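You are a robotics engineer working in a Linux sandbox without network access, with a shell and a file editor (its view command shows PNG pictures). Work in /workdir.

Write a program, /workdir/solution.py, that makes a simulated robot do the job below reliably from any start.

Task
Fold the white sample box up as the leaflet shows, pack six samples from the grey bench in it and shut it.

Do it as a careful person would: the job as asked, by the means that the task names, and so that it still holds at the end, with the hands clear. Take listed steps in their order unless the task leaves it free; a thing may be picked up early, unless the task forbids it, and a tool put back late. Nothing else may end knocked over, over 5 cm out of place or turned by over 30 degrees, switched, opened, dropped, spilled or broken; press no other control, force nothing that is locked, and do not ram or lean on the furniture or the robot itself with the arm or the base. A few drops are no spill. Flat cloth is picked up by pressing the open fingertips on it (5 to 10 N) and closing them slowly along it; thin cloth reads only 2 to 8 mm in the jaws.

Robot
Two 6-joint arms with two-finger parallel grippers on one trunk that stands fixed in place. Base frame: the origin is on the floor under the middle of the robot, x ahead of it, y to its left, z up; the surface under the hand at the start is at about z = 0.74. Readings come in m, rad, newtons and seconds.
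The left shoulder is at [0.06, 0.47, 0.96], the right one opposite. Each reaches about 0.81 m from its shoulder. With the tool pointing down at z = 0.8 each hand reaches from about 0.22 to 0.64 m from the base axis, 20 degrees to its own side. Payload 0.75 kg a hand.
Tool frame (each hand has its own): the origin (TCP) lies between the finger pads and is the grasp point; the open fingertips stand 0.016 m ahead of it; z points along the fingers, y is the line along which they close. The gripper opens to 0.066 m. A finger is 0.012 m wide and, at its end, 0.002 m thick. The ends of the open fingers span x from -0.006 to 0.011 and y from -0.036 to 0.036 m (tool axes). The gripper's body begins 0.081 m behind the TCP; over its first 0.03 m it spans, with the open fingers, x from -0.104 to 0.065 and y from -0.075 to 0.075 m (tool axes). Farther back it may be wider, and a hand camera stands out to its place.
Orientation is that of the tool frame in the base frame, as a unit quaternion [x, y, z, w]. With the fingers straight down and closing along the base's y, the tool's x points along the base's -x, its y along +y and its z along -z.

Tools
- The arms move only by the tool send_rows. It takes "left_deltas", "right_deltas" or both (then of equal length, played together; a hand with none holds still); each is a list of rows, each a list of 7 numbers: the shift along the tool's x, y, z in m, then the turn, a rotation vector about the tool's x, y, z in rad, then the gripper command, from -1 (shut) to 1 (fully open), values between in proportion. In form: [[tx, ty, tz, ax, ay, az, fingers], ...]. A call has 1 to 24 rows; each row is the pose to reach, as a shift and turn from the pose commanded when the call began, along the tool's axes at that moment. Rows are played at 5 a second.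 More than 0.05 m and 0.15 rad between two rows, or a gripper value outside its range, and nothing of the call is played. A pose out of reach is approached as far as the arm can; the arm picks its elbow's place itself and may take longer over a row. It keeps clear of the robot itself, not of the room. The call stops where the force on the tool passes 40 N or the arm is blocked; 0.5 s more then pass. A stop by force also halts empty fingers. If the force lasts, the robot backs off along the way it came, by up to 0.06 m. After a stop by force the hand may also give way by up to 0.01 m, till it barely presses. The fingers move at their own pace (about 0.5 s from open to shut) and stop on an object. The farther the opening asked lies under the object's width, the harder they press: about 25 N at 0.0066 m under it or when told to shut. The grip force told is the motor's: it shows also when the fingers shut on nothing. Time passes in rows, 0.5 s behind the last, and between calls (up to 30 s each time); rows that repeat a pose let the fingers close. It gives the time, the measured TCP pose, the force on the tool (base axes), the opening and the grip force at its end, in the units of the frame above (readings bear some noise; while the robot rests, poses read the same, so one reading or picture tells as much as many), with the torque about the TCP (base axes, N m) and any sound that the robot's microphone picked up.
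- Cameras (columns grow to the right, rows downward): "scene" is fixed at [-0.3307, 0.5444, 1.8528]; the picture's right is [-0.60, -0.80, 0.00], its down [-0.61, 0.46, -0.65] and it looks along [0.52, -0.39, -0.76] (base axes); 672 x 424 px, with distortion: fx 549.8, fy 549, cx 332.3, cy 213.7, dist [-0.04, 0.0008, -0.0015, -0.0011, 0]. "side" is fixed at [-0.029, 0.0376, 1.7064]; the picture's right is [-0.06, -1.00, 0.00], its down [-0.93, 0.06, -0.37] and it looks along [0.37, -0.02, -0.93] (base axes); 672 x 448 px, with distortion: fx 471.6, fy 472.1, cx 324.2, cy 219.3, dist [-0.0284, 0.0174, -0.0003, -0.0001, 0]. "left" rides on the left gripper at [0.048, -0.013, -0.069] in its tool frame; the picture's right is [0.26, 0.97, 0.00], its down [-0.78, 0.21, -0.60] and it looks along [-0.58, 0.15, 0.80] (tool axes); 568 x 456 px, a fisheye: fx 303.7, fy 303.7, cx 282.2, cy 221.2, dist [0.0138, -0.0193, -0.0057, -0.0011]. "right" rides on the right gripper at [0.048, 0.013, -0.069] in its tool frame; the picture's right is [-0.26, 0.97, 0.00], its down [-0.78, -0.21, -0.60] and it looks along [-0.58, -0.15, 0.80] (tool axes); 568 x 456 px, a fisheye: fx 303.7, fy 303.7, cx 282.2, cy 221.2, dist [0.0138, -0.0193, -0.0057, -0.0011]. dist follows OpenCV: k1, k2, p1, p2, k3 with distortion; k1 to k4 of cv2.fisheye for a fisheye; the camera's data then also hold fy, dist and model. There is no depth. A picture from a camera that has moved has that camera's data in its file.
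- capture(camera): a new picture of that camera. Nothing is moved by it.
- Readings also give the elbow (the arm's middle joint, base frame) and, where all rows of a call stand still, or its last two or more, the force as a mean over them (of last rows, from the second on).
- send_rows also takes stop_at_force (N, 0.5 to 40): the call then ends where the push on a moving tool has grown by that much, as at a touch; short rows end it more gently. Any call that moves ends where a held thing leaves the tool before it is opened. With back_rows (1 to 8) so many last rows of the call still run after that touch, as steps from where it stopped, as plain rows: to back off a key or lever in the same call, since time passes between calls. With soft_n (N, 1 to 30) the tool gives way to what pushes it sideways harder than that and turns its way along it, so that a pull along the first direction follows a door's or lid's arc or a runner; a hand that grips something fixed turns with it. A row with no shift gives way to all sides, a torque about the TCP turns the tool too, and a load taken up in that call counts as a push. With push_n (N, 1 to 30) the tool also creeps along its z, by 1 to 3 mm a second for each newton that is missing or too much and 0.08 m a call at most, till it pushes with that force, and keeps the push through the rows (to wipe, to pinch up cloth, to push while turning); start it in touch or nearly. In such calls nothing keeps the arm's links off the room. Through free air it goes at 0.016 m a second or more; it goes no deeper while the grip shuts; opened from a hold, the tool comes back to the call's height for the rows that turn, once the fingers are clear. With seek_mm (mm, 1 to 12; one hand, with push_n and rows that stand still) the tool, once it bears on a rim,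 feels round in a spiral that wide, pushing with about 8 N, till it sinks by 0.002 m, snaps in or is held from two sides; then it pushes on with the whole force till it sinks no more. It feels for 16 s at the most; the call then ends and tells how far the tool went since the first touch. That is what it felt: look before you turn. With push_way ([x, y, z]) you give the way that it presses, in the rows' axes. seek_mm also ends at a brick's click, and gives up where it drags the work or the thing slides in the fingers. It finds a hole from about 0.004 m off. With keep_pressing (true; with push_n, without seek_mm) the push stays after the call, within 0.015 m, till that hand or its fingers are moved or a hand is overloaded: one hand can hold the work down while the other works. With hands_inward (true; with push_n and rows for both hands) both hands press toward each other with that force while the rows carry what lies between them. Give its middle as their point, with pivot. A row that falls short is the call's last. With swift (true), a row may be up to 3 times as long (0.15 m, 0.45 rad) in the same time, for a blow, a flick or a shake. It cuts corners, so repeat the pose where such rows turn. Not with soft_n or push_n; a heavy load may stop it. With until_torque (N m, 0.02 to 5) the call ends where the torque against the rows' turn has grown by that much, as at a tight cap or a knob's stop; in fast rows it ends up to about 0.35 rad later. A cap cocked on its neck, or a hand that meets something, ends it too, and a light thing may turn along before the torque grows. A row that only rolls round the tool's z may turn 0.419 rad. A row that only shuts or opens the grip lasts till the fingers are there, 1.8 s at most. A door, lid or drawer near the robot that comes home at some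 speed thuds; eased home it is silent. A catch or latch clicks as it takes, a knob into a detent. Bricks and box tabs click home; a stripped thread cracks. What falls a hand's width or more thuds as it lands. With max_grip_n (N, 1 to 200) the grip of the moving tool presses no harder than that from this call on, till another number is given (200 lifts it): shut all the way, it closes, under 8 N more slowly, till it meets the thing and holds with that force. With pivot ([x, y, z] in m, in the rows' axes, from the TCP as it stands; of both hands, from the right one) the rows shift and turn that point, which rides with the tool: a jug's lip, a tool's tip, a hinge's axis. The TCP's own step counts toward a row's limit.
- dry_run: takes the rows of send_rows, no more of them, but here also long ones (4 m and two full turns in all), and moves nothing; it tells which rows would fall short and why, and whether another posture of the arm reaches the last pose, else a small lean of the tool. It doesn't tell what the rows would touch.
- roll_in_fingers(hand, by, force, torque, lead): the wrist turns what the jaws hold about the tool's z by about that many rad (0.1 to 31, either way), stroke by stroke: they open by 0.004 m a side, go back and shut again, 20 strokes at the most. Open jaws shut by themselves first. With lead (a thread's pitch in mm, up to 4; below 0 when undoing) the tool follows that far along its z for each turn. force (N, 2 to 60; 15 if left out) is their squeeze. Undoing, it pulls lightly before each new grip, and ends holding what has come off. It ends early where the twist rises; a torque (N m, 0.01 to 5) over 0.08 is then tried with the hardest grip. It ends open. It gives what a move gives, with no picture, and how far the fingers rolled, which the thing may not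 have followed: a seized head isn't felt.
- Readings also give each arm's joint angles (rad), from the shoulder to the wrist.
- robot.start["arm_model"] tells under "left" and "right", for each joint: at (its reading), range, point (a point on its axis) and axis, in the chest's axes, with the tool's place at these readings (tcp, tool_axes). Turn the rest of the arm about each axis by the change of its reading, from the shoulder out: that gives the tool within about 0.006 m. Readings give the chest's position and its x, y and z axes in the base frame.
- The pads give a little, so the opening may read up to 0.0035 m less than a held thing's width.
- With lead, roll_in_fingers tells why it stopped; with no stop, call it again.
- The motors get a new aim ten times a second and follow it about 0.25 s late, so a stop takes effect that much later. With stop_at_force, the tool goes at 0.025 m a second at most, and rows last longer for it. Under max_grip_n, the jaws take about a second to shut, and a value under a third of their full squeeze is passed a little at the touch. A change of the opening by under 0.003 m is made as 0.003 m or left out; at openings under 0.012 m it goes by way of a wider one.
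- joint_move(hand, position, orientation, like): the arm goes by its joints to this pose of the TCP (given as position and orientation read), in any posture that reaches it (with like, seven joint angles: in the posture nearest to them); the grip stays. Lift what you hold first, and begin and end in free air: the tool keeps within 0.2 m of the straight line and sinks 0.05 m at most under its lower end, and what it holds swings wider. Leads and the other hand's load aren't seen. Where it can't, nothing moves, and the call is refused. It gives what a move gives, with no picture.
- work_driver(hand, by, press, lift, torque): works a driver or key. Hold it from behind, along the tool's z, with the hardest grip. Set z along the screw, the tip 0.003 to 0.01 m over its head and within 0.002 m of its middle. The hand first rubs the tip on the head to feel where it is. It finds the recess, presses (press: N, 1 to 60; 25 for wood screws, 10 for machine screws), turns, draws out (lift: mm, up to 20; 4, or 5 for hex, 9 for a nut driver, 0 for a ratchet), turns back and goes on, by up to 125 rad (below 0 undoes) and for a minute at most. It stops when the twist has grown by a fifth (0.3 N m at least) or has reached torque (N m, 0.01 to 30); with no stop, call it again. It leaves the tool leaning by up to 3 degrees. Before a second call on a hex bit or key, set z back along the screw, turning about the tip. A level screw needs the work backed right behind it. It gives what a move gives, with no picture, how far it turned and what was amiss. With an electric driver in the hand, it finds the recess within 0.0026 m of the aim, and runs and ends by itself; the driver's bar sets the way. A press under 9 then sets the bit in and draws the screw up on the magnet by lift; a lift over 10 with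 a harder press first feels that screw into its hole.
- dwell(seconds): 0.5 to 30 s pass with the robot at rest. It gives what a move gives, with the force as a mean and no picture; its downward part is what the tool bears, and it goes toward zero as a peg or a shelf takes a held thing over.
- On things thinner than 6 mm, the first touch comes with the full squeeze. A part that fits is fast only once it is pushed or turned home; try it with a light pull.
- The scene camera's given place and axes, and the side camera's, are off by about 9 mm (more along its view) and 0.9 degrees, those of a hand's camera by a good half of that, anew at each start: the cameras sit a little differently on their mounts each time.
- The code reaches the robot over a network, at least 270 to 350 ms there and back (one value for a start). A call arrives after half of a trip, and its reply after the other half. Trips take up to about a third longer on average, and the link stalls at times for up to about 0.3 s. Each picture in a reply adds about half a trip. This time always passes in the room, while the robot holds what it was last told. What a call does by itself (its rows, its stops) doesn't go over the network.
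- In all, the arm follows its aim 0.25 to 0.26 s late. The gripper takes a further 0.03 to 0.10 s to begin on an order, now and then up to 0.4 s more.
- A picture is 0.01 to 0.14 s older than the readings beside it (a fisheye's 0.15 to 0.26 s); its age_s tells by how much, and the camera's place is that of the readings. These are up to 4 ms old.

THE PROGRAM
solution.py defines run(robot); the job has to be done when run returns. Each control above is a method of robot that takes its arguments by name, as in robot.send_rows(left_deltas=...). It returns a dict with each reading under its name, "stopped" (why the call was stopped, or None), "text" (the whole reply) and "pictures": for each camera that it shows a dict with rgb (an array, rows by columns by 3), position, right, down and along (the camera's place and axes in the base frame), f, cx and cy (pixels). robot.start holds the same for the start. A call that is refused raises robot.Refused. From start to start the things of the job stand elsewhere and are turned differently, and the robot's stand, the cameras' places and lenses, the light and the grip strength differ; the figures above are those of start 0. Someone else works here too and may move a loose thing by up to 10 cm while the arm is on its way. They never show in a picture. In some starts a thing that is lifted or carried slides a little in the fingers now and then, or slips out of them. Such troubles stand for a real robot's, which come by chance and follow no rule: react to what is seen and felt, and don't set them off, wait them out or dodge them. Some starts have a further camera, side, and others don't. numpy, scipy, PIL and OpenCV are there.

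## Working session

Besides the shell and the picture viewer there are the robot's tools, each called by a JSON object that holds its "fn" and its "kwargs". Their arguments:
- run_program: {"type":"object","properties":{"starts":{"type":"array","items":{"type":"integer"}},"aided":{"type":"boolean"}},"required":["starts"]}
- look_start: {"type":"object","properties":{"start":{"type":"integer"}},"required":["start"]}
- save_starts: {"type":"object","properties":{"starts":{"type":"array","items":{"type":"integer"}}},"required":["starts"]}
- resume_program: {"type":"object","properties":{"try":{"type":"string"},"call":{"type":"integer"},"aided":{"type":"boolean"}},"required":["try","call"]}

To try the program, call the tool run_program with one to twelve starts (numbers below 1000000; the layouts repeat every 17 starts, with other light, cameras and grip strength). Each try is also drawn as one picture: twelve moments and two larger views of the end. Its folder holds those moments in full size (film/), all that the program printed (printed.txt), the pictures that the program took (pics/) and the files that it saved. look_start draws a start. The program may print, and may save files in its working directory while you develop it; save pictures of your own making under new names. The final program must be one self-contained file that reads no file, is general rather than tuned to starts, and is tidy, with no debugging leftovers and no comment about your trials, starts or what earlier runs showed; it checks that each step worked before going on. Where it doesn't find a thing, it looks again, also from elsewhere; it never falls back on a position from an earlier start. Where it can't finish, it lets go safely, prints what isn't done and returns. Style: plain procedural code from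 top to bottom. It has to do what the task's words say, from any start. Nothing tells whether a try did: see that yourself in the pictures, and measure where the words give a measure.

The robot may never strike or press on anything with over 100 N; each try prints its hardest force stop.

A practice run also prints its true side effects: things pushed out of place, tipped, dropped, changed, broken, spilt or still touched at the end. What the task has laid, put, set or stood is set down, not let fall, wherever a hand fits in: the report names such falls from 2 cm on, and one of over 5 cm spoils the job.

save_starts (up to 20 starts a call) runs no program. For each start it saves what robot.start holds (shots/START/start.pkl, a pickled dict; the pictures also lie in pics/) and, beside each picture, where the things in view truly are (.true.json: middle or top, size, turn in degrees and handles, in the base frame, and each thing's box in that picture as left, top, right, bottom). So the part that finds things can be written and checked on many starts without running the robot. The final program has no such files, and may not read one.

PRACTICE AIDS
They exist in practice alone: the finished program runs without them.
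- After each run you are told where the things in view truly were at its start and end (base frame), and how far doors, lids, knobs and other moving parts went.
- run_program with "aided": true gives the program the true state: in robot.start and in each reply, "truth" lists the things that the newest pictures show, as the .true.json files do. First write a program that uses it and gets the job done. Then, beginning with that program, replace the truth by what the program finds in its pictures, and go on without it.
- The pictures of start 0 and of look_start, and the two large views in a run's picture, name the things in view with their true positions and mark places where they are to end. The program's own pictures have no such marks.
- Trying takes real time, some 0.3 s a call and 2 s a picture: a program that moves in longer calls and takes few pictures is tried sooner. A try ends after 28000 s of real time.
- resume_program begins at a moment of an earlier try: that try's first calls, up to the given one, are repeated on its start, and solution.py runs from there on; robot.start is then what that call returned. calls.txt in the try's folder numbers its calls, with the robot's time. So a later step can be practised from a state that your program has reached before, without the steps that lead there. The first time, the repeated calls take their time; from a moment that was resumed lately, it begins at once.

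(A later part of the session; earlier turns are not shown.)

{"fn": "run_program", "kwargs": {"starts": [10,15,2,5,7,8], "aided": true}}

```text
start 10: the program ran to its end; ended at 1176 s after 533 calls; force stops 0; side effects: none; picture: runs/072_start10/film.png
truly, at the start (base frame, m): white sample box middle [0.404, 0.239, 0.741], turned -15.0 degrees; sample middle [0.54, -0.112, 0.749], turned -101.0 degrees; white sample box inside top [0.404, 0.241, 0.743], turned -15.0 degrees; sample middle [0.387, -0.132, 0.749], turned -122.0 degrees; sample middle [0.459, -0.016, 0.749], turned -68.0 degrees; sample middle [0.274, -0.123, 0.749], turned -71.0 degrees; sample middle [0.546, 0.019, 0.749], turned -92.0 degrees; sample middle [0.264, -0.012, 0.749], turned -91.0 degrees; white sample box front wall middle [0.376, 0.139, 0.741], turned to -0.0 degrees (shut 90.0, open 0.0); white sample box wall top middle [0.369, 0.114, 0.741], turned to -0.0 degrees (shut 90.0, open 0.0); white sample box inner wall middle [0.363, 0.089, 0.741], turned to 0.0 degrees (shut 90.0, open 0.0); white sample box left front ear middle [0.261, 0.168, 0.741], turned to -0.0 degrees (shut 90.0, open 0.0); white sample box left side middle [0.289, 0.271, 0.741], turned to 0.0 degrees (shut 90.0, open 0.0); white sample box right front ear middle [0.49, 0.105, 0.741], turned to -0.0 degrees (shut 90.0, open 0.0); white sample box right side middle [0.519, 0.208, 0.741], turned to 0.0 degrees (shut 90.0, open 0.0); white sample box back wall middle [0.431, 0.34, 0.741], turned to -0.0 degrees (shut 90.0, open 0.0)
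truly, at the end (base frame, m): white sample box middle [0.412, -0.13, 0.741], turned -10.0 degrees; sample middle [0.406, -0.162, 0.752], turned 169.0 degrees; white sample box inside top [0.412, -0.128, 0.743], turned -10.0 degrees; sample middle [0.352, -0.154, 0.752], turned 169.0 degrees; sample middle [0.417, -0.099, 0.752], turned 169.0 degrees; sample middle [0.46, -0.172, 0.752], turned 170.0 degrees; sample middle [0.365, -0.085, 0.752], turned 169.0 degrees; sample middle [0.471, -0.111, 0.752], turned 169.0 degrees; white sample box wall top middle [0.397, -0.207, 0.787], turned to 90.1 degrees (shut 90.0, open 0.0); white sample box front wall middle [0.397, -0.211, 0.764], turned to 89.3 degrees (shut 90.0, open 0.0); white sample box left front ear middle [0.331, -0.195, 0.764], turned to 89.6 degrees (shut 90.0, open 0.0); white sample box inner wall middle [0.398, -0.204, 0.764], turned to 89.0 degrees (shut 90.0, open 0.0); white sample box lid flap middle [0.399, -0.2, 0.762], turned to 88.3 degrees (shut 90.0, open 0.0); white sample box right front ear middle [0.465, -0.219, 0.764], turned to 89.6 degrees (shut 90.0, open 0.0); white sample box lid middle [0.412, -0.126, 0.783], turned to 92.0 degrees (shut 90.0, open 0.0); white sample box left side middle [0.317, -0.113, 0.764], turned to 90.2 degrees (shut 90.0, open 0.0)
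truly, parts that move: white sample box front wall turns from 90 (shut) to 0 (open) degrees: -0 at the start, -0 to 90.4 on the way, 89.3 at the end; white sample box wall top turns from 90 (shut) to 0 (open) degrees: -0 at the start, -0 to 97.7 on the way, 90.1 at the end; white sample box inner wall turns from 90 (shut) to 0 (open) degrees: 0 at the start, 0 to 111.3 on the way, 89 at the end; white sample box left front ear turns from 90 (shut) to 0 (open) degrees: -0 at the start, -78.9 to 149.7 on the way, 89.6 at the end; white sample box left side turns from 90 (shut) to 0 (open) degrees: 0 at the start, 0 to 161.2 on the way, 90.2 at the end; white sample box right front ear turns from 90 (shut) to 0 (open) degrees: -0 at the start, -78.5 to 144.9 on the way, 89.6 at the end; white sample box right side turns from 90 (shut) to 0 (open) degrees: 0 at the start, 0 to 160.8 on the way, 89.4 at the end; white sample box back wall turns from 90 (shut) to 0 (open) degrees: -0 at the start, -1.3 to 90.5 on the way, 90.5 at the end
46 survey ok
271 clear_bench ok
425 start_sides ok
500 fold_sides ok
568 fold_front_ears ok
654 fold_front ok
701 fold_back_ears ok
738 raise_lid ok
818 bend_lid_flaps ok
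1066 pack ok
1166 shut ok
The box is folded, packed and shut.

start 15: the program ran to its end; ended at 868 s after 398 calls; force stops 5, the hardest at 50 N; side effects: sample box left side is still touched; picture: runs/072_start15/film.png
truly, at the start (base frame, m): white sample box middle [0.396, 0.194, 0.741], turned 28.0 degrees; sample middle [0.584, -0.186, 0.749], turned -118.0 degrees; white sample box inside top [0.395, 0.195, 0.743], turned 28.0 degrees; sample middle [0.347, -0.189, 0.749], turned -92.0 degrees; sample middle [0.424, -0.162, 0.749], turned -88.0 degrees; sample middle [0.334, -0.052, 0.749], turned -86.0 degrees; sample middle [0.547, -0.102, 0.749], turned -121.0 degrees; sample middle [0.434, -0.083, 0.749], turned -87.0 degrees; white sample box left front ear middle [0.342, 0.043, 0.741], turned to -0.0 degrees (shut 90.0, open 0.0); white sample box left side middle [0.291, 0.137, 0.741], turned to 0.0 degrees (shut 90.0, open 0.0); white sample box front wall middle [0.446, 0.102, 0.741], turned to -0.0 degrees (shut 90.0, open 0.0); white sample box wall top middle [0.458, 0.079, 0.741], turned to -0.0 degrees (shut 90.0, open 0.0); white sample box left back ear middle [0.242, 0.228, 0.741], turned to 0.0 degrees (shut 90.0, open 0.0); white sample box inner wall middle [0.47, 0.057, 0.741], turned to -0.0 degrees (shut 90.0, open 0.0); white sample box back wall middle [0.346, 0.285, 0.741], turned to -0.0 degrees (shut 90.0, open 0.0); white sample box left lid wing middle [0.201, 0.323, 0.741], turned to 0.0 degrees (shut 90.0, open 0.0)
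truly, at the end (base frame, m): white sample box middle [0.417, -0.044, 0.747], turned 1.0 degrees; sample middle [0.601, -0.372, 0.749], turned 179.0 degrees; white sample box inside top [0.417, -0.043, 0.749], turned 1.0 degrees; sample middle [0.522, -0.37, 0.749], turned 179.0 degrees; sample middle [0.439, -0.362, 0.749], turned -178.0 degrees; sample middle [0.364, -0.365, 0.749], turned 178.0 degrees; sample middle [0.594, -0.309, 0.749], turned 1.0 degrees; sample middle [0.518, -0.284, 0.749], turned -168.0 degrees; white sample box left side middle [0.32, -0.048, 0.77], turned to 89.6 degrees (shut 90.0, open 0.0); white sample box front wall middle [0.419, -0.148, 0.742], turned to 2.6 degrees (shut 90.0, open 0.0); white sample box wall top middle [0.42, -0.174, 0.742], turned to 0.3 degrees (shut 90.0, open 0.0); white sample box left front ear middle [0.35, -0.129, 0.765], turned to 82.2 degrees (shut 90.0, open 0.0); white sample box right front ear middle [0.489, -0.126, 0.767], turned to 80.9 degrees (shut 90.0, open 0.0); white sample box inner wall middle [0.421, -0.2, 0.742], turned to 0.6 degrees (shut 90.0, open 0.0); white sample box left back ear middle [0.3, 0.048, 0.776], turned to -44.7 degrees (shut 90.0, open 0.0); white sample box right side middle [0.515, -0.043, 0.77], turned to 84.5 degrees (shut 90.0, open 0.0)
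truly, parts that move: white sample box left front ear turns from 90 (shut) to 0 (open) degrees: -0 at the start, -78.9 to 156.5 on the way, 82.2 at the end; white sample box left side turns from 90 (shut) to 0 (open) degrees: 0 at the start, 0 to 161.6 on the way, 89.6 at the end; white sample box front wall turns from 90 (shut) to 0 (open) degrees: -0 at the start, -3.8 to 8.9 on the way, 2.6 at the end; white sample box wall top turns from 90 (shut) to 0 (open) degrees: -0 at the start, -0.1 to 2.5 on the way, 0.3 at the end; white sample box left back ear turns from 90 (shut) to 0 (open) degrees: 0 at the start, -78.9 to 0.4 on the way, -44.7 at the end; white sample box inner wall turns from 90 (shut) to 0 (open) degrees: -0 at the start, -0.1 to 0.6 on the way, 0.6 at the end; white sample box back wall turns from 90 (shut) to 0 (open) degrees: -0 at the start, -0 to 15.5 on the way, 0.3 at the end; white sample box left lid wing turns from 90 (shut) to 0 (open) degrees: 0 at the start, 0 to 1.4 on the way, 1.1 at the end
47 survey ok
188 clear_bench ok
349 start_sides SETBACK the far side stayed flat
Setback: the far side stayed flat
439 start_sides SETBACK the far side stayed flat
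Setback: the far side stayed flat
499 start_sides ok
576 fold_sides SETBACK a side does not stand upright
Setback: a side does not stand upright
638 fold_sides ok
697 fold_front_ears SETBACK stopped in row 12 (right hand): the force on the tool passed its limit at 40 N (the readin
Setback: stopped in row 12 (right hand): the force on the tool passed its limit at 40 N (the readings are from after the stop); the commanded pose is now the measured one
787 fold_front_ears ok
810 fold_front SETBACK stopped in row 8 (right hand): the force on the tool passed its limit at 48 N (the reading
Setback: stopped in row 8 (right hand): the force on the tool passed its limit at 48 N (the readings are from after the stop); the commanded pose is now the measured one
Setback: stopped in row 4 (right hand): the force on the tool passed its limit at 41 N (the readings are from after the stop); the commanded pose is now the measured one
868 fold_front SETBACK stopped in row 11 (right hand): the force on the tool passed its limit at 50 N (the readin

start 2: the program ran to its end; ended at 1120 s after 484 calls; force stops 0; side effects: none; picture: runs/072_start2/film.png
truly, at the start (base frame, m): white sample box middle [0.465, 0.236, 0.741], turned 31.0 degrees; sample middle [0.601, -0.061, 0.749], turned -93.0 degrees; white sample box inside top [0.464, 0.238, 0.743], turned 31.0 degrees; sample middle [0.499, -0.082, 0.749], turned -85.0 degrees; sample middle [0.413, -0.07, 0.749], turned -60.0 degrees; sample middle [0.527, -0.165, 0.749], turned -94.0 degrees; sample middle [0.531, 0.02, 0.749], turned -68.0 degrees; sample middle [0.394, 0.012, 0.749], turned -81.0 degrees; white sample box left side middle [0.363, 0.175, 0.741], turned to 0.0 degrees (shut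 90.0, open 0.0); white sample box left front ear middle [0.417, 0.084, 0.741], turned to -0.0 degrees (shut 90.0, open 0.0); white sample box left back ear middle [0.31, 0.265, 0.741], turned to 0.0 degrees (shut 90.0, open 0.0); white sample box front wall middle [0.518, 0.147, 0.741], turned to -0.0 degrees (shut 90.0, open 0.0); white sample box back wall middle [0.412, 0.326, 0.741], turned to -0.0 degrees (shut 90.0, open 0.0); white sample box wall top middle [0.532, 0.125, 0.741], turned to -0.0 degrees (shut 90.0, open 0.0); white sample box inner wall middle [0.545, 0.103, 0.741], turned to 0.0 degrees (shut 90.0, open 0.0); white sample box left lid wing middle [0.266, 0.358, 0.741], turned to 0.0 degrees (shut 90.0, open 0.0)
truly, at the end (base frame, m): white sample box middle [0.414, -0.125, 0.741], turned -9.0 degrees; sample middle [0.406, -0.156, 0.752], turned 170.0 degrees; white sample box inside top [0.414, -0.123, 0.743], turned -9.0 degrees; sample middle [0.354, -0.148, 0.752], turned 170.0 degrees; sample middle [0.418, -0.09, 0.752], turned 171.0 degrees; sample middle [0.462, -0.163, 0.752], turned 169.0 degrees; sample middle [0.364, -0.082, 0.752], turned 170.0 degrees; sample middle [0.472, -0.101, 0.752], turned 170.0 degrees; white sample box wall top middle [0.401, -0.202, 0.786], turned to 91.1 degrees (shut 90.0, open 0.0); white sample box front wall middle [0.401, -0.205, 0.764], turned to 89.3 degrees (shut 90.0, open 0.0); white sample box left front ear middle [0.334, -0.191, 0.764], turned to 89.6 degrees (shut 90.0, open 0.0); white sample box inner wall middle [0.402, -0.198, 0.764], turned to 88.0 degrees (shut 90.0, open 0.0); white sample box lid flap middle [0.402, -0.195, 0.762], turned to 88.3 degrees (shut 90.0, open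 0.0); white sample box right front ear middle [0.469, -0.213, 0.764], turned to 89.6 degrees (shut 90.0, open 0.0); white sample box lid middle [0.415, -0.12, 0.783], turned to 92.0 degrees (shut 90.0, open 0.0); white sample box left lid wing middle [0.323, -0.107, 0.766], turned to 87.7 degrees (shut 90.0, open 0.0)
truly, parts that move: white sample box left side turns from 90 (shut) to 0 (open) degrees: 0 at the start, 0 to 161.1 on the way, 90.1 at the end; white sample box left front ear turns from 90 (shut) to 0 (open) degrees: -0 at the start, -78.9 to 152.1 on the way, 89.6 at the end; white sample box left back ear turns from 90 (shut) to 0 (open) degrees: 0 at the start, -78.9 to 167.6 on the way, 90 at the end; white sample box front wall turns from 90 (shut) to 0 (open) degrees: -0 at the start, -0 to 90.8 on the way, 89.3 at the end; white sample box back wall turns from 90 (shut) to 0 (open) degrees: -0 at the start, -1.1 to 90.5 on the way, 90.5 at the end; white sample box wall top turns from 90 (shut) to 0 (open) degrees: -0 at the start, -0 to 98.5 on the way, 91.1 at the end; white sample box inner wall turns from 90 (shut) to 0 (open) degrees: 0 at the start, 0 to 109.8 on the way, 88 at the end; white sample box left lid wing turns from 90 (shut) to 0 (open) degrees: 0 at the start, 0 to 113 on the way, 87.7 at the end
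49 survey ok
241 clear_bench ok
383 start_sides ok
460 fold_sides ok
542 fold_front_ears ok
628 fold_front ok
674 fold_back_ears ok
712 raise_lid ok
796 bend_lid_flaps ok
1006 pack ok
1109 shut ok
The box is folded, packed and shut.

start 5: the program ran to its end; ended at 1104 s after 487 calls; force stops 0; side effects: none; picture: runs/072_start5/film.png
truly, at the start (base frame, m): white sample box middle [0.485, 0.177, 0.741], turned -28.0 degrees; sample middle [0.575, -0.146, 0.749], turned -74.0 degrees; white sample box inside top [0.486, 0.179, 0.743], turned -28.0 degrees; sample middle [0.577, -0.066, 0.749], turned -85.0 degrees; sample middle [0.363, -0.187, 0.749], turned -101.0 degrees; sample middle [0.473, -0.185, 0.749], turned -94.0 degrees; sample middle [0.48, -0.095, 0.749], turned -84.0 degrees; sample middle [0.323, -0.021, 0.749], turned -84.0 degrees; white sample box left front ear middle [0.33, 0.14, 0.741], turned to -0.0 degrees (shut 90.0, open 0.0); white sample box inner wall middle [0.411, 0.04, 0.741], turned to 0.0 degrees (shut 90.0, open 0.0); white sample box wall top middle [0.423, 0.063, 0.741], turned to -0.0 degrees (shut 90.0, open 0.0); white sample box front wall middle [0.436, 0.086, 0.741], turned to -0.0 degrees (shut 90.0, open 0.0); white sample box left side middle [0.381, 0.234, 0.741], turned to 0.0 degrees (shut 90.0, open 0.0); white sample box right front ear middle [0.539, 0.027, 0.741], turned to -0.0 degrees (shut 90.0, open 0.0); white sample box left back ear middle [0.43, 0.325, 0.741], turned to 0.0 degrees (shut 90.0, open 0.0)
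truly, at the end (base frame, m): white sample box middle [0.409, -0.133, 0.741], turned -10.0 degrees; sample middle [0.403, -0.165, 0.752], turned 169.0 degrees; white sample box inside top [0.41, -0.131, 0.743], turned -10.0 degrees; sample middle [0.35, -0.153, 0.752], turned 169.0 degrees; sample middle [0.417, -0.097, 0.752], turned 170.0 degrees; sample middle [0.457, -0.175, 0.752], turned 169.0 degrees; sample middle [0.363, -0.088, 0.752], turned -11.0 degrees; sample middle [0.473, -0.11, 0.752], turned 169.0 degrees; white sample box wall top middle [0.396, -0.21, 0.787], turned to 90.2 degrees (shut 90.0, open 0.0); white sample box front wall middle [0.395, -0.214, 0.764], turned to 89.3 degrees (shut 90.0, open 0.0); white sample box left front ear middle [0.329, -0.198, 0.764], turned to 89.6 degrees (shut 90.0, open 0.0); white sample box inner wall middle [0.396, -0.207, 0.764], turned to 88.9 degrees (shut 90.0, open 0.0); white sample box lid flap middle [0.397, -0.203, 0.762], turned to 88.4 degrees (shut 90.0, open 0.0); white sample box right front ear middle [0.463, -0.222, 0.764], turned to 89.6 degrees (shut 90.0, open 0.0); white sample box lid middle [0.41, -0.129, 0.783], turned to 91.9 degrees (shut 90.0, open 0.0); white sample box left lid wing middle [0.319, -0.115, 0.766], turned to 87.6 degrees (shut 90.0, open 0.0)
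truly, parts that move: white sample box left front ear turns from 90 (shut) to 0 (open) degrees: -0 at the start, -78.9 to 146.9 on the way, 89.6 at the end; white sample box inner wall turns from 90 (shut) to 0 (open) degrees: 0 at the start, 0 to 110.3 on the way, 88.9 at the end; white sample box wall top turns from 90 (shut) to 0 (open) degrees: -0 at the start, -0 to 98 on the way, 90.2 at the end; white sample box front wall turns from 90 (shut) to 0 (open) degrees: -0 at the start, -0 to 90.5 on the way, 89.3 at the end; white sample box left side turns from 90 (shut) to 0 (open) degrees: 0 at the start, 0 to 161.4 on the way, 89.4 at the end; white sample box right front ear turns from 90 (shut) to 0 (open) degrees: -0 at the start, -78.9 to 148.4 on the way, 89.6 at the end; white sample box left back ear turns from 90 (shut) to 0 (open) degrees: 0 at the start, -78.9 to 169 on the way, 90 at the end; white sample box back wall turns from 90 (shut) to 0 (open) degrees: -0 at the start, -1 to 90.5 on the way, 90.5 at the end
46 survey ok
218 clear_bench ok
376 start_sides ok
451 fold_sides ok
531 fold_front_ears ok
615 fold_front ok
660 fold_back_ears ok
697 raise_lid ok
780 bend_lid_flaps ok
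982 pack ok
1094 shut ok
The box is folded, packed and shut.

start 7: the program ran to its end; ended at 1082 s after 493 calls; force stops 0; side effects: none; picture: runs/072_start7/film.png
truly, at the start (base frame, m): white sample box middle [0.389, 0.145, 0.741], turned 8.0 degrees; sample middle [0.488, -0.149, 0.749], turned -88.0 degrees; white sample box inside top [0.389, 0.146, 0.743], turned 8.0 degrees; sample middle [0.519, -0.224, 0.749], turned -82.0 degrees; sample middle [0.422, -0.239, 0.749], turned -78.0 degrees; sample middle [0.321, -0.248, 0.749], turned -67.0 degrees; sample middle [0.405, -0.112, 0.749], turned -96.0 degrees; sample middle [0.318, -0.102, 0.749], turned -119.0 degrees; white sample box front wall middle [0.403, 0.041, 0.741], turned to -0.0 degrees (shut 90.0, open 0.0); white sample box left front ear middle [0.285, 0.023, 0.741], turned to -0.0 degrees (shut 90.0, open 0.0); white sample box wall top middle [0.406, 0.016, 0.741], turned to -0.0 degrees (shut 90.0, open 0.0); white sample box inner wall middle [0.41, -0.01, 0.741], turned to 0.0 degrees (shut 90.0, open 0.0); white sample box left side middle [0.271, 0.129, 0.741], turned to 0.0 degrees (shut 90.0, open 0.0); white sample box right front ear middle [0.521, 0.054, 0.741], turned to -0.0 degrees (shut 90.0, open 0.0); white sample box back wall middle [0.375, 0.248, 0.741], turned to -0.0 degrees (shut 90.0, open 0.0); white sample box right side middle [0.507, 0.16, 0.741], turned to 0.0 degrees (shut 90.0, open 0.0)
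truly, at the end (base frame, m): white sample box middle [0.404, -0.126, 0.741], turned -8.0 degrees; sample middle [0.399, -0.158, 0.752], turned 172.0 degrees; white sample box inside top [0.404, -0.125, 0.743], turned -8.0 degrees; sample middle [0.346, -0.15, 0.752], turned 171.0 degrees; sample middle [0.356, -0.085, 0.752], turned 170.0 degrees; sample middle [0.453, -0.167, 0.752], turned 171.0 degrees; sample middle [0.41, -0.094, 0.752], turned 170.0 degrees; sample middle [0.467, -0.1, 0.752], turned 171.0 degrees; white sample box wall top middle [0.392, -0.204, 0.786], turned to 91.4 degrees (shut 90.0, open 0.0); white sample box front wall middle [0.392, -0.207, 0.764], turned to 89.3 degrees (shut 90.0, open 0.0); white sample box left front ear middle [0.325, -0.194, 0.764], turned to 89.6 degrees (shut 90.0, open 0.0); white sample box inner wall middle [0.393, -0.2, 0.764], turned to 87.7 degrees (shut 90.0, open 0.0); white sample box lid flap middle [0.393, -0.197, 0.762], turned to 88.3 degrees (shut 90.0, open 0.0); white sample box right front ear middle [0.46, -0.214, 0.764], turned to 89.6 degrees (shut 90.0, open 0.0); white sample box lid middle [0.404, -0.122, 0.783], turned to 92.0 degrees (shut 90.0, open 0.0); white sample box left lid wing middle [0.312, -0.11, 0.766], turned to 87.6 degrees (shut 90.0, open 0.0)
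truly, parts that move: white sample box front wall turns from 90 (shut) to 0 (open) degrees: -0 at the start, -0 to 91.1 on the way, 89.3 at the end; white sample box left front ear turns from 90 (shut) to 0 (open) degrees: -0 at the start, -78.9 to 149.8 on the way, 89.6 at the end; white sample box wall top turns from 90 (shut) to 0 (open) degrees: -0 at the start, -0 to 98 on the way, 91.4 at the end; white sample box inner wall turns from 90 (shut) to 0 (open) degrees: 0 at the start, 0 to 110 on the way, 87.7 at the end; white sample box left side turns from 90 (shut) to 0 (open) degrees: 0 at the start, 0 to 161.2 on the way, 89.4 at the end; white sample box right front ear turns from 90 (shut) to 0 (open) degrees: -0 at the start, -78.9 to 146.2 on the way, 89.6 at the end; white sample box back wall turns from 90 (shut) to 0 (open) degrees: -0 at the start, -1.3 to 90.5 on the way, 90.5 at the end; white sample box right side turns from 90 (shut) to 0 (open) degrees: 0 at the start, 0 to 160.9 on the way, 89.4 at the end
44 survey ok
199 clear_bench ok
326 start_sides ok
400 fold_sides ok
478 fold_front_ears ok
561 fold_front ok
605 fold_back_ears ok
642 raise_lid ok
722 bend_lid_flaps ok
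966 pack ok
1073 shut ok
The box is folded, packed and shut.

start 8: the program ran to its end; ended at 1140 s after 514 calls; force stops 0; side effects: none; picture: runs/072_start8/film.png
truly, at the start (base frame, m): white sample box middle [0.353, 0.279, 0.741], turned 10.0 degrees; sample middle [0.495, 0.026, 0.749], turned -123.0 degrees; white sample box inside top [0.353, 0.28, 0.743], turned 10.0 degrees; sample middle [0.385, 0.016, 0.749], turned -77.0 degrees; sample middle [0.284, -0.064, 0.749], turned -131.0 degrees; sample middle [0.587, -0.02, 0.749], turned -92.0 degrees; sample middle [0.471, -0.121, 0.749], turned -79.0 degrees; sample middle [0.283, 0.018, 0.749], turned -91.0 degrees; white sample box front wall middle [0.371, 0.176, 0.741], turned to -0.0 degrees (shut 90.0, open 0.0); white sample box wall top middle [0.376, 0.151, 0.741], turned to -0.0 degrees (shut 90.0, open 0.0); white sample box inner wall middle [0.38, 0.126, 0.741], turned to 0.0 degrees (shut 90.0, open 0.0); white sample box left front ear middle [0.255, 0.153, 0.741], turned to -0.0 degrees (shut 90.0, open 0.0); white sample box right front ear middle [0.489, 0.194, 0.741], turned to -0.0 degrees (shut 90.0, open 0.0); white sample box left side middle [0.236, 0.258, 0.741], turned to 0.0 degrees (shut 90.0, open 0.0); white sample box right side middle [0.471, 0.3, 0.741], turned to 0.0 degrees (shut 90.0, open 0.0); white sample box back wall middle [0.335, 0.381, 0.741], turned to -0.0 degrees (shut 90.0, open 0.0)
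truly, at the end (base frame, m): white sample box middle [0.411, -0.136, 0.741], turned -8.0 degrees; sample middle [0.405, -0.166, 0.752], turned 172.0 degrees; white sample box inside top [0.412, -0.134, 0.743], turned -8.0 degrees; sample middle [0.353, -0.158, 0.752], turned 171.0 degrees; sample middle [0.416, -0.102, 0.752], turned 171.0 degrees; sample middle [0.46, -0.175, 0.752], turned 171.0 degrees; sample middle [0.363, -0.094, 0.752], turned 171.0 degrees; sample middle [0.47, -0.111, 0.752], turned 171.0 degrees; white sample box wall top middle [0.4, -0.214, 0.786], turned to 91.1 degrees (shut 90.0, open 0.0); white sample box left front ear middle [0.333, -0.204, 0.764], turned to 89.6 degrees (shut 90.0, open 0.0); white sample box front wall middle [0.4, -0.217, 0.764], turned to 89.3 degrees (shut 90.0, open 0.0); white sample box inner wall middle [0.401, -0.21, 0.764], turned to 88.0 degrees (shut 90.0, open 0.0); white sample box lid flap middle [0.401, -0.207, 0.762], turned to 88.3 degrees (shut 90.0, open 0.0); white sample box right front ear middle [0.467, -0.224, 0.764], turned to 89.6 degrees (shut 90.0, open 0.0); white sample box lid middle [0.412, -0.132, 0.783], turned to 92.0 degrees (shut 90.0, open 0.0); white sample box left side middle [0.316, -0.122, 0.764], turned to 90.0 degrees (shut 90.0, open 0.0)
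truly, parts that move: white sample box front wall turns from 90 (shut) to 0 (open) degrees: -0 at the start, -0 to 90.5 on the way, 89.3 at the end; white sample box wall top turns from 90 (shut) to 0 (open) degrees: -0 at the start, -0 to 98 on the way, 91.1 at the end; white sample box inner wall turns from 90 (shut) to 0 (open) degrees: 0 at the start, 0 to 110.6 on the way, 88 at the end; white sample box left front ear turns from 90 (shut) to 0 (open) degrees: -0 at the start, -78.9 to 148.2 on the way, 89.6 at the end; white sample box right front ear turns from 90 (shut) to 0 (open) degrees: -0 at the start, -78.7 to 146.7 on the way, 89.6 at the end; white sample box left side turns from 90 (shut) to 0 (open) degrees: 0 at the start, 0 to 161.3 on the way, 90 at the end; white sample box right side turns from 90 (shut) to 0 (open) degrees: 0 at the start, 0 to 160.8 on the way, 89.4 at the end; white sample box back wall turns from 90 (shut) to 0 (open) degrees: -0 at the start, -1.3 to 90.5 on the way, 90.5 at the end
46 survey ok
287 clear_bench ok
431 start_sides ok
506 fold_sides ok
585 fold_front_ears ok
668 fold_front ok
712 fold_back_ears ok
750 raise_lid ok
831 bend_lid_flaps ok
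1031 pack ok
1130 shut ok
The box is folded, packed and shut.
```

```bash
cd /workdir; grep -n "look\|pin:\|SETBACK\|start_front\|##" runs/072_start15/trace.txt | cut -d: -f2- | cut -c1-200 | awk '$1<50 || $1>255' | head -75
```

```text
12 #15 look left find_box:9 184/188 err 0,-3,-0.8  0.1s
17 #18 look left survey:11 111/116 err -2,-0,0.4  0.1s
22 #21 look left survey:11 140/147 err -1,0,0.5  0.1s
26 #24 look left survey:11 119/130 err 1,-2,0.2  0.1s
32 #27 look left survey:11 145/160 err 0,-2,0.2  0.1s
39 #31 look right survey:18 191/195 err 2,1,0.5  0.1s
43 #34 look right survey:18 159/170 err 0,-0,0.1  0.1s
47 #37 look right survey:18 179/184 err -0,-3,0.2  0.1s
259 #126 look left shift_box:12 153/160 err -1,-1,-0.4  0.1s
267 #130 look right pin:10 151/158 err -0,3,-0.3  0.1s
272 #131 pin:12 box 418,126,3 |r -98,4,12 lag -5,-6,6 w0.0 g26 F7,12,13
277 #134 look left rub_up:17 111/124 err 0,5,-0.2  0.1s
299 #145 unpin:3 box 415,127,4 ls=11 |r -93,14,45 lag 0,4,19 w0.0 g26 F4,9,-5
310 #149 look left start_sides:9 145/151 err 0,3,0.1  0.5s
315 #152 look left pin:10 68/69 err 1,4,0.1  0.1s
320 #153 pin:12 box 416,127,4 |l 94,21,5 lag 1,1,-0 w0.0 g26 F-2,-1,26
324 #156 look right rub_up:17 133/141 err -3,2,-0.1  0.1s
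345 #166 unpin:3  |l 93,19,24 lag 0,-0,-1 w0.0 g26 F3,-2,-4
349 #169 look left start_sides:18 146/151 err -3,2,-0.0  0.5s
349 start_sides SETBACK the far side stayed flat
361 #177 look left find_box:9 220/225 err -3,2,-0.1  0.1s
383 #184 look left shift_box:12 161/162 err -3,2,-0.6  0.1s
394 #189 look left shift_box:12 147/152 err -3,2,-0.0  0.1s
398 #192 look left pin:10 69/71 err -2,2,-0.0  0.1s
404 #193 pin:12  |l 92,22,5 lag -1,2,-1 w0.0 g24 F2,-1,30
408 #196 look right rub_up:17 140/151 err -3,2,-0.1  0.1s
435 #208 unpin:3  |l 93,20,23 lag 1,-0,-2 w0.0 g23 F7,-4,-5
439 #211 look left start_sides:18 144/151 err -3,3,-0.5  0.6s
439 start_sides SETBACK the far side stayed flat
451 #219 look left find_box:9 210/215 err -3,3,-0.5  0.1s
457 #222 look left pin:10 71/72 err -3,3,-0.5  0.1s
463 #223 pin:12  |l 94,20,5 lag 1,0,-0 w0.0 g26 F0,-2,28
467 #226 look right rub_up:17 139/149 err -3,3,-0.4  0.1s
495 #238 unpin:3 box 418,125,0 rs=15 |l 94,20,24 lag 1,-0,-1 w0.0 g26 F10,-6,-6
499 #241 look left start_sides:18 128/138 err -2,2,0.3  0.5s
508 #245 look right pin:10 111/121 err -1,6,0.5  0.1s
512 #246 pin:12  |r -6,-74,11 lag -6,-6,4 w60.5 g1 F8,11,14
516 #249 look left press_over:13 112/124 err -1,6,0.3  0.1s
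542 #258 look left press_over:13 14/97 err 5,8,-2.7  0.1s
565 #265 unpin:3 box 426,122,-2 |r -1,-64,48 lag -1,4,22 w59.9 g0 F7,8,-5
576 #269 look left fold_sides:7 178/192 err -3,7,0.2 lbe-24/-40 0.9s
576 fold_sides SETBACK a side does not stand upright
588 #277 look left find_box:9 246/271 err -2,6,0.2  0.1s
598 #281 look right pin:10 86/107 err -2,7,0.2  0.1s
602 #282 pin:12  |r -8,-72,11 lag -8,-4,5 w60.5 g2 F4,7,13
606 #285 look left press_over:13 101/122 err -1,6,0.2  0.1s
628 #292 unpin:3  |r -3,-64,47 lag -3,4,20 w59.9 g0 F5,6,-6
638 #296 look left fold_sides:7 173/188 err -1,6,-0.3  0.6s
663 #304 look left shift_box:12 153/197 err 0,5,0.2  0.1s
673 #309 look left shift_box:12 141/181 err -2,6,0.4  0.1s
679 #312 look left pin:10 64/67 err -2,5,0.4  0.1s
682 #313 pin:12  |l 1,46,6 lag 1,1,0 w60.2 g1 F-1,2,30
687 #316 look right sweep_ear:12 171/219 err -3,5,0.3  0.1s
697 ## stopped in row 12 (right hand): the force on the tool passed its limit at 40 N (the readings are from after the stop); the commanded pose is now the measured on
697 fold_front_ears SETBACK stopped in row 12 (right hand): the force on the tool passed its limit at 40 N (the readin
720 #332 look left find_box:9 272/286 err -3,5,-0.3 lfe-46/5 0.6s
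742 #339 look left shift_box:12 156/199 err -1,5,-0.3 lfe-45/5 0.1s
747 #342 look left pin:10 60/62 err -2,5,-0.4 lfe-45/5 0.1s
750 #343 pin:12  |l 0,46,7 lag 0,1,0 w60.2 g0 F4,-4,26
755 #346 look right sweep_ear:12 143/201 err -2,5,-0.4 lfe-45/5 0.1s
770 #353 look right sweep_ear:12 125/144 err -2,2,-0.2  0.1s
787 #360 look right fold_front_ears:5 181/213 err -4,1,-0.1  1.0s
793 #363 look right pin:10 109/142 err -3,3,-0.4  0.1s
799 #364 pin:12  |r 0,-78,11 lag 0,-0,5 w0.0 g26 F-1,-3,32
800 #365 unpin:3  |l -1,44,24 lag -1,1,-2 w59.9 g0 F7,-6,-6
803 #368 look left start_front:8 106/126 err -3,3,-0.5  0.1s
808 #369 start_front:10  ls=90 |l -97,20,24 lag -0,-0,-0 w1.7 g33 F-4,9,7 |r 0,-78,11 lag 0,-0,5 w0.0 g26 F-3,-3,32
810 ## stopped in row 8 (right hand): the force on the tool passed its limit at 48 N (the readings are from after the stop); the commanded pose is now the measured one
810 #370 start_front:15 box 417,-42,0 t9 fw=9 |l -95,14,40 lag 0,0,0 w1.7 g33 F4,-7,-1 |r 1,-78,14 lag 1,0,8 w0.0 g0 F1,0,1
810 fold_front SETBACK stopped in row 8 (right hand): the force on the tool passed its limit at 48 N (the reading
812 ## stopped in row 4 (right hand): the force on the tool passed its limit at 41 N (the readings are from after the stop); the commanded pose is now the measured one
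835 #384 look left find_box:9 208/242 err -4,3,0.1 ls86/91 0.3s
842 #387 look left pin:10 45/61 err -5,3,0.1 ls86/91 0.1s
845 #388 pin:12 box 417,-40,1 |l 0,45,7 lag 0,0,0 w59.9 g0 F-0,-3,24
850 #391 look right pin:10 86/143 err -3,3,-0.8 ls86/91 0.1s
```

```bash
cd /workdir; for s in 15 7 5; do echo == $s; grep "|r" runs/072_start$s/trace.txt | grep "pin:\|rub_up\|pick:7" | sed 's/|l[^|]*|r/|r/' | cut -c1-130 | head -$((s==15?34:17)); done; awk '$1>=685 && $1<=700' runs/072_start15/trace.txt | cut -c1-200
```

```text
== 15
72 #50 pick:7  |r -231,-317,10 lag 0,1,2 w66.1 g0 F0,0,10
93 #59 pick:7  |r -148,-327,12 lag 0,1,4 w65.8 g0 F-2,1,9
113 #68 pick:7  |r -17,-428,15 lag -1,0,7 w66.1 g1 F-12,1,12
134 #77 pick:7  |r -99,-261,34 lag 1,4,26 w66.1 g0 F1,1,2
154 #86 pick:7  |r -0,-339,37 lag 4,5,29 w65.8 g0 F-5,-2,3
177 #95 pick:7  |r -173,-188,33 lag 1,3,25 w65.8 g0 F1,1,3
272 #131 pin:12 box 418,126,3 |r -98,4,12 lag -5,-6,6 w0.0 g26 F7,12,13
279 #135 rub_up:19  |r -98,3,12 lag -5,-7,6 w0.0 g26 F5,6,15
284 #138 rub_up:24  |r -98,3,12 lag -5,-7,6 w0.0 g25 F5,5,15
285 #139 rub_up:25  |r -99,3,12 lag -6,-7,6 w0.0 g26 F3,6,16
287 #140 rub_up:27 box 417,125,3 |r -99,3,12 lag -6,-7,6 w0.0 g26 F4,7,17
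290 #141 rub_up:28 box 414,126,4 t12 ls=12 fw=2 bw=3 rs=3 |r -100,3,12 lag -7,-7,6 w0.0 g26 F3,4,17
293 #142 rub_up:30 box 395,125,4 t38 ls=38 bw=12 rs=5 |r -101,3,12 lag -8,-7,6 w0.0 g25 F2,3,18
296 #143 rub_up:31 box 415,126,4 t2 ls=4 bw=0 rs=1 |r -101,3,12 lag -8,-7,6 w0.0 g26 F1,2,18
297 #144 rub_up:33 box 415,126,4 t4 |r -101,2,12 lag -8,-8,6 w0.0 g26 F3,4,17
299 #145 unpin:3 box 415,127,4 ls=11 |r -93,14,45 lag 0,4,19 w0.0 g26 F4,9,-5
327 #157 rub_up:19  |r -115,-52,34 lag 1,4,24 w55.7 g0 F1,2,4 |l 94,21,5 lag 1,1,-0 w0.0 g26 F2,-1,25
333 #161 rub_up:24  |r -115,-56,27 lag 2,0,22 w55.7 g0 F-3,-6,4 |l 94,21,5 lag 1,1,-0 w0.0 g26 F1,-3,26
335 #162 rub_up:25  |r -95,-58,33 lag 22,-2,28 w33.9 g0 F-3,-5,-1 |l 94,21,5 lag 1,1,-0 w0.0 g26 F1,-2,25
337 #163 rub_up:28  |r -91,-59,83 lag 19,-3,24 w0.0 g22 F-1,-0,-5 |l 94,21,5 lag 1,1,-0 w0.0 g26 F1,-2,25
339 #164 rub_up:33  |r -112,-51,101 lag -2,5,21 w66.1 g0 F1,-1,-5 |l 94,21,5 lag 1,1,-0 w0.0 g26 F-0,-2,25
408 #194 travel<rub_up box 420,125,0 |r -119,-51,59 lag -2,6,24 w56.0 g0 F-0,2,3
411 #197 rub_up:19  |r -120,-51,33 lag -3,5,23 w56.0 g0 F-3,-7,3 |l 93,22,5 lag -0,2,-1 w0.0 g24 F2,-2,28
417 #201 rub_up:24  |r -119,-58,16 lag -2,-2,11 w56.0 g0 F-1,-3,-0 |l 93,21,5 lag -0,1,-1 w0.0 g24 F0,-2,27
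418 #202 rub_up:25  ls=15 |r -113,-57,21 lag 4,-0,16 w48.2 g3 F-6,-7,-2 |l 93,21,5 lag 0,1,-1 w0.0 g24 F1,-1,27
421 #203 rub_up:28 box 423,125,0 t13 ls=36 bw=4 rs=13 |r -105,-54,84 lag 5,2,21 w30.2 g3 F-4,2,-4 |l 94,21,6 lag 1,1,0 w0.0 g24 F0
424 #204 rub_up:30 box 420,125,0 fw=0 bw=0 rs=1 |r -36,-61,186 lag 17,-5,20 w0.0 g6 F-9,-13,-1 |l 93,22,5 lag 0,2,-0 w0.0 g24 F0,-
427 #205 rub_up:31  ls=14 |r -96,-58,41 lag 21,-1,27 w0.0 g6 F1,2,2 |l 93,22,5 lag 0,2,-0 w0.0 g24 F0,-1,26
428 #206 rub_up:33  |r -120,-52,53 lag -3,4,20 w66.1 g0 F3,7,-4 |l 93,22,5 lag 0,2,-0 w0.0 g24 F-0,-2,26
470 #227 rub_up:19  |r -118,-51,36 lag -2,5,24 w56.0 g0 F-2,-4,4 |l 94,20,5 lag 1,0,-0 w0.0 g26 F-1,-2,28
476 #231 rub_up:24  |r -119,-59,15 lag -2,-3,9 w56.0 g0 F0,-5,-2 |l 94,20,5 lag 1,0,-0 w0.0 g25 F-1,-2,28
478 #232 rub_up:25 box 420,126,0 ls=18 |r -114,-55,21 lag 3,1,15 w45.4 g3 F-3,2,-3 |l 94,21,5 lag 1,1,-0 w0.0 g26 F-0,-1,27
481 #233 rub_up:28 box 424,126,0 t15 ls=36 fw=2 bw=4 rs=15 |r -103,-54,91 lag 5,2,22 w26.9 g2 F-3,-0,-3 |l 95,21,6 lag 2,1,1 w0.0 
483 #234 rub_up:30 box 449,125,1 t47 ls=34 bw=16 rs=47 |r -41,-55,189 lag 1,1,13 w2.5 g29 F-10,-11,0 |l 97,22,5 lag 4,2,-0 w0.0 g2
== 7
95 #65 pick:7  |r -18,-381,8 lag -0,1,0 w66.0 g0 F0,2,3
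114 #72 pick:7  |r -119,-378,8 lag -1,1,0 w66.0 g0 F0,2,4
133 #79 pick:7  |r 81,-379,9 lag -0,1,1 w66.0 g0 F2,1,2
154 #88 pick:7  |r 59,-300,7 lag -1,1,-1 w66.0 g0 F-3,-1,4
172 #96 pick:7  |r -20,-254,8 lag -1,0,0 w65.8 g0 F0,1,3
190 #103 pick:7  |r -104,-234,8 lag -2,-0,-0 w66.0 g0 F-1,0,4
245 #125 pin:12 box 415,131,1 |r -97,10,4 lag -4,-0,-2 w0.0 g24 F1,2,21
252 #129 rub_up:19  |r -98,10,4 lag -5,-0,-2 w0.0 g25 F0,3,22
257 #133 rub_up:24  |r -98,9,4 lag -5,-1,-2 w0.0 g24 F2,3,23
259 #134 rub_up:25 box 414,131,2 |r -98,9,4 lag -5,-1,-2 w0.0 g24 F1,2,24
261 #135 rub_up:27  |r -98,9,4 lag -5,-1,-2 w0.0 g24 F1,3,24
263 #136 rub_up:28 box 411,131,2 t13 fw=2 ls=13 bw=4 rs=3 |r -99,9,4 lag -6,-1,-2 w0.0 g25 F1,1,24
266 #137 rub_up:30 box 392,130,2 t39 ls=39 bw=12 rs=5 |r -99,9,4 lag -6,-1,-1 w0.0 g24 F2,1,24
268 #138 rub_up:31 box 413,131,2 t2 ls=6 bw=0 rs=1 |r -99,9,5 lag -6,-1,-1 w0.0 g24 F0,2,24
270 #139 rub_up:33 box 413,131,2 t4 |r -99,9,4 lag -6,-1,-2 w0.0 g24 F2,3,24
272 #140 unpin:3 box 413,131,2 ls=11 |r -98,11,25 lag -5,1,-1 w0.0 g24 F6,12,-6
299 #152 rub_up:19  |r -120,-58,8 lag -3,-2,-2 w55.7 g0 F-6,-8,4 |l 92,20,5 lag -1,1,-1 w0.0 g26 F1,-4,24
== 5
71 #50 pick:7  |r 67,-376,8 lag 1,0,-0 w65.9 g0 F2,2,3
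88 #57 pick:7  |r 161,-322,8 lag -2,1,-0 w65.9 g0 F1,2,3
133 #80 pick:7  |r 222,-373,7 lag -0,1,-1 w65.9 g0 F2,2,3
151 #87 pick:7  |r 233,-240,8 lag -1,1,-0 w65.9 g0 F-0,0,3
170 #94 pick:7  |r 125,-240,8 lag -1,1,-0 w65.9 g0 F1,2,3
188 #101 pick:7  |r 195,-169,8 lag -1,1,-0 w65.9 g0 F-3,-16,4
210 #110 pick:7  |r -49,-250,7 lag -0,0,-1 w65.9 g0 F0,1,3
294 #141 pin:12  |r -95,10,6 lag -2,-0,0 w0.0 g21 F2,8,20
301 #145 rub_up:19  |r -95,9,6 lag -2,-1,-0 w0.0 g22 F3,8,22
307 #149 rub_up:24  |r -95,9,6 lag -2,-1,0 w0.0 g21 F3,6,23
308 #150 rub_up:25 box 414,131,0 |r -95,9,6 lag -2,-1,0 w0.0 g21 F2,5,23
310 #151 rub_up:27  |r -95,9,6 lag -2,-1,0 w0.0 g22 F3,5,22
312 #152 rub_up:28 box 411,133,1 t11 fw=2 ls=11 bw=3 rs=4 |r -98,9,6 lag -5,-1,0 w0.0 g21 F0,2,27
315 #153 rub_up:30 box 393,133,1 t37 fw=4 ls=37 bw=11 rs=7 |r -99,9,7 lag -6,-1,1 w0.0 g21 F-1,-0,30
318 #154 rub_up:31 box 412,133,2 fw=1 ls=15 bw=0 rs=2 |r -98,8,6 lag -5,-2,-0 w0.0 g21 F2,5,24
319 #155 rub_up:33  |r -98,8,6 lag -5,-2,-0 w0.0 g21 F2,5,25
321 #156 unpin:3 box 412,134,2 |r -96,10,25 lag -3,1,-1 w0.0 g21 F6,12,-6
687 #316 look right sweep_ear:12 171/219 err -3,5,0.3  0.1s
689 #317 sweep_ear:15 box 410,-31,-1 |r -115,-107,86 lag -1,4,26 w61.9 g0 F2,1,4
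694 #318 sweep_ear:17 box 412,-29,0 t1 lfe=25 ls=101 fw=-4 wt=2 |r -45,-110,31 lag -16,-3,20 w63.8 g6 F-18,-20,12
697 ## stopped in row 12 (right hand): the force on the tool passed its limit at 40 N (the readings are from after the stop); the commanded pose is now the measured on
697 #319 sweep_ear:18 box 432,-12,7 lfe=16 ls=94 fw=0 wt=-0 |r -28,-86,17 lag 0,0,0 w62.2 g1 F3,3,1
697 fold_front_ears SETBACK stopped in row 12 (right hand): the force on the tool passed its limit at 40 N (the readin
700 #320 let_go:5  lfe=5 |r -26,-105,61 lag -0,-0,-2 w66.1 g0 F6,6,-5
```

```bash
cd /workdir; awk '$1>=47 && $1<=160' runs/072_start15/trace.txt | cut -c1-230; echo; grep "pick:7" runs/071_start15/trace.txt | head -6 | cut -c1-120; sed -n 66,80p runs/072_start15/calls.txt | cut -c1-200
```

```text
47 #37 look right survey:18 179/184 err -0,-3,0.2  0.1s
47 survey ok
47 == clear_bench 0
72 #50 pick:7  |r -231,-317,10 lag 0,1,2 w66.1 g0 F0,0,10
76 #53 pick:9  |r -232,-323,10 lag -1,-5,2 w44.8 g33 F-4,-2,13 held -3,10,0 t1
81 #54 travel<set_down  |r -97,-592,20 lag -2,-2,-0 w44.8 g33 F0,-0,3 held 5,10,4 t1
83 #55 set_down:5  |r -92,-595,16 lag 4,-4,8 w54.9 g0 F5,-0,-2
93 #59 pick:7  |r -148,-327,12 lag 0,1,4 w65.8 g0 F-2,1,9
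97 #62 pick:9  |r -149,-333,11 lag -0,-5,3 w44.8 g33 F-10,-3,11 held -3,8,2 t0
102 #63 travel<set_down  |r -167,-554,20 lag -0,-1,-0 w44.8 g33 F2,-1,2 held 7,13,2 t1
104 #64 set_down:5  |r -166,-555,12 lag 1,-2,4 w54.9 g0 F-4,0,-1
113 #68 pick:7  |r -17,-428,15 lag -1,0,7 w66.1 g1 F-12,1,12
116 ## stopped in row 2 (right hand): the force on the tool passed its limit at 40 N (the readings are from after the stop); the commanded pose is now the measured one
118 #71 pick:9  |r -22,-429,16 lag -6,-0,8 w45.1 g33 F1,-1,-4 held 4,7,5 t1
121 #72 travel<set_down  |r -235,-510,48 lag 2,5,28 w45.1 g33 F2,0,3 held 11,13,0 t1
124 #73 set_down:5  |r -237,-511,34 lag -0,4,26 w55.2 g0 F1,1,-5
134 #77 pick:7  |r -99,-261,34 lag 1,4,26 w66.1 g0 F1,1,2
138 #80 pick:9  |r -107,-268,16 lag -6,-3,8 w44.8 g33 F-0,-1,-4 held -3,7,4 t1
142 #81 travel<set_down  |r -306,-475,47 lag 2,3,27 w44.8 g33 F2,-1,3 held 8,15,-2 t1
145 #82 set_down:5  |r -306,-474,33 lag 1,3,25 w54.9 g0 F1,0,-4
154 #86 pick:7  |r -0,-339,37 lag 4,5,29 w65.8 g0 F-5,-2,3
159 #89 pick:9  |r -5,-344,22 lag -1,-0,14 w44.8 g33 F1,-0,-4 held 14,7,1 t1

73 #50 pick:7  |r -230,-316,10 lag 1,1,2 w66.1 g0 F-0,1,11
95 #59 pick:7  |r -148,-326,12 lag 1,1,4 w66.1 g0 F1,1,9
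115 #68 pick:7  |r -14,-426,15 lag -1,-0,7 w66.1 g1 F-22,0,14
136 #77 pick:7  |r -98,-261,13 lag -0,2,5 w66.1 g0 F-2,1,12
156 #86 pick:7  |r 3,-342,18 lag 3,1,10 w66.1 g0 F-20,-4,11
179 #95 pick:7  |r -173,-191,12 lag 0,0,4 w66.1 g1 F1,2,10
66 108.1 s capture
67 108.7 s capture
68 113.2 s send_rows
69 114.5 s send_rows
70 116.1 s send_rows
71 117.8 s send_rows
72 121.3 s send_rows
73 123.6 s send_rows
74 128.2 s send_rows
75 128.6 s capture
76 129.2 s capture
77 133.9 s send_rows
78 135.2 s send_rows
79 136.5 s send_rows
80 138.1 s send_rows
```

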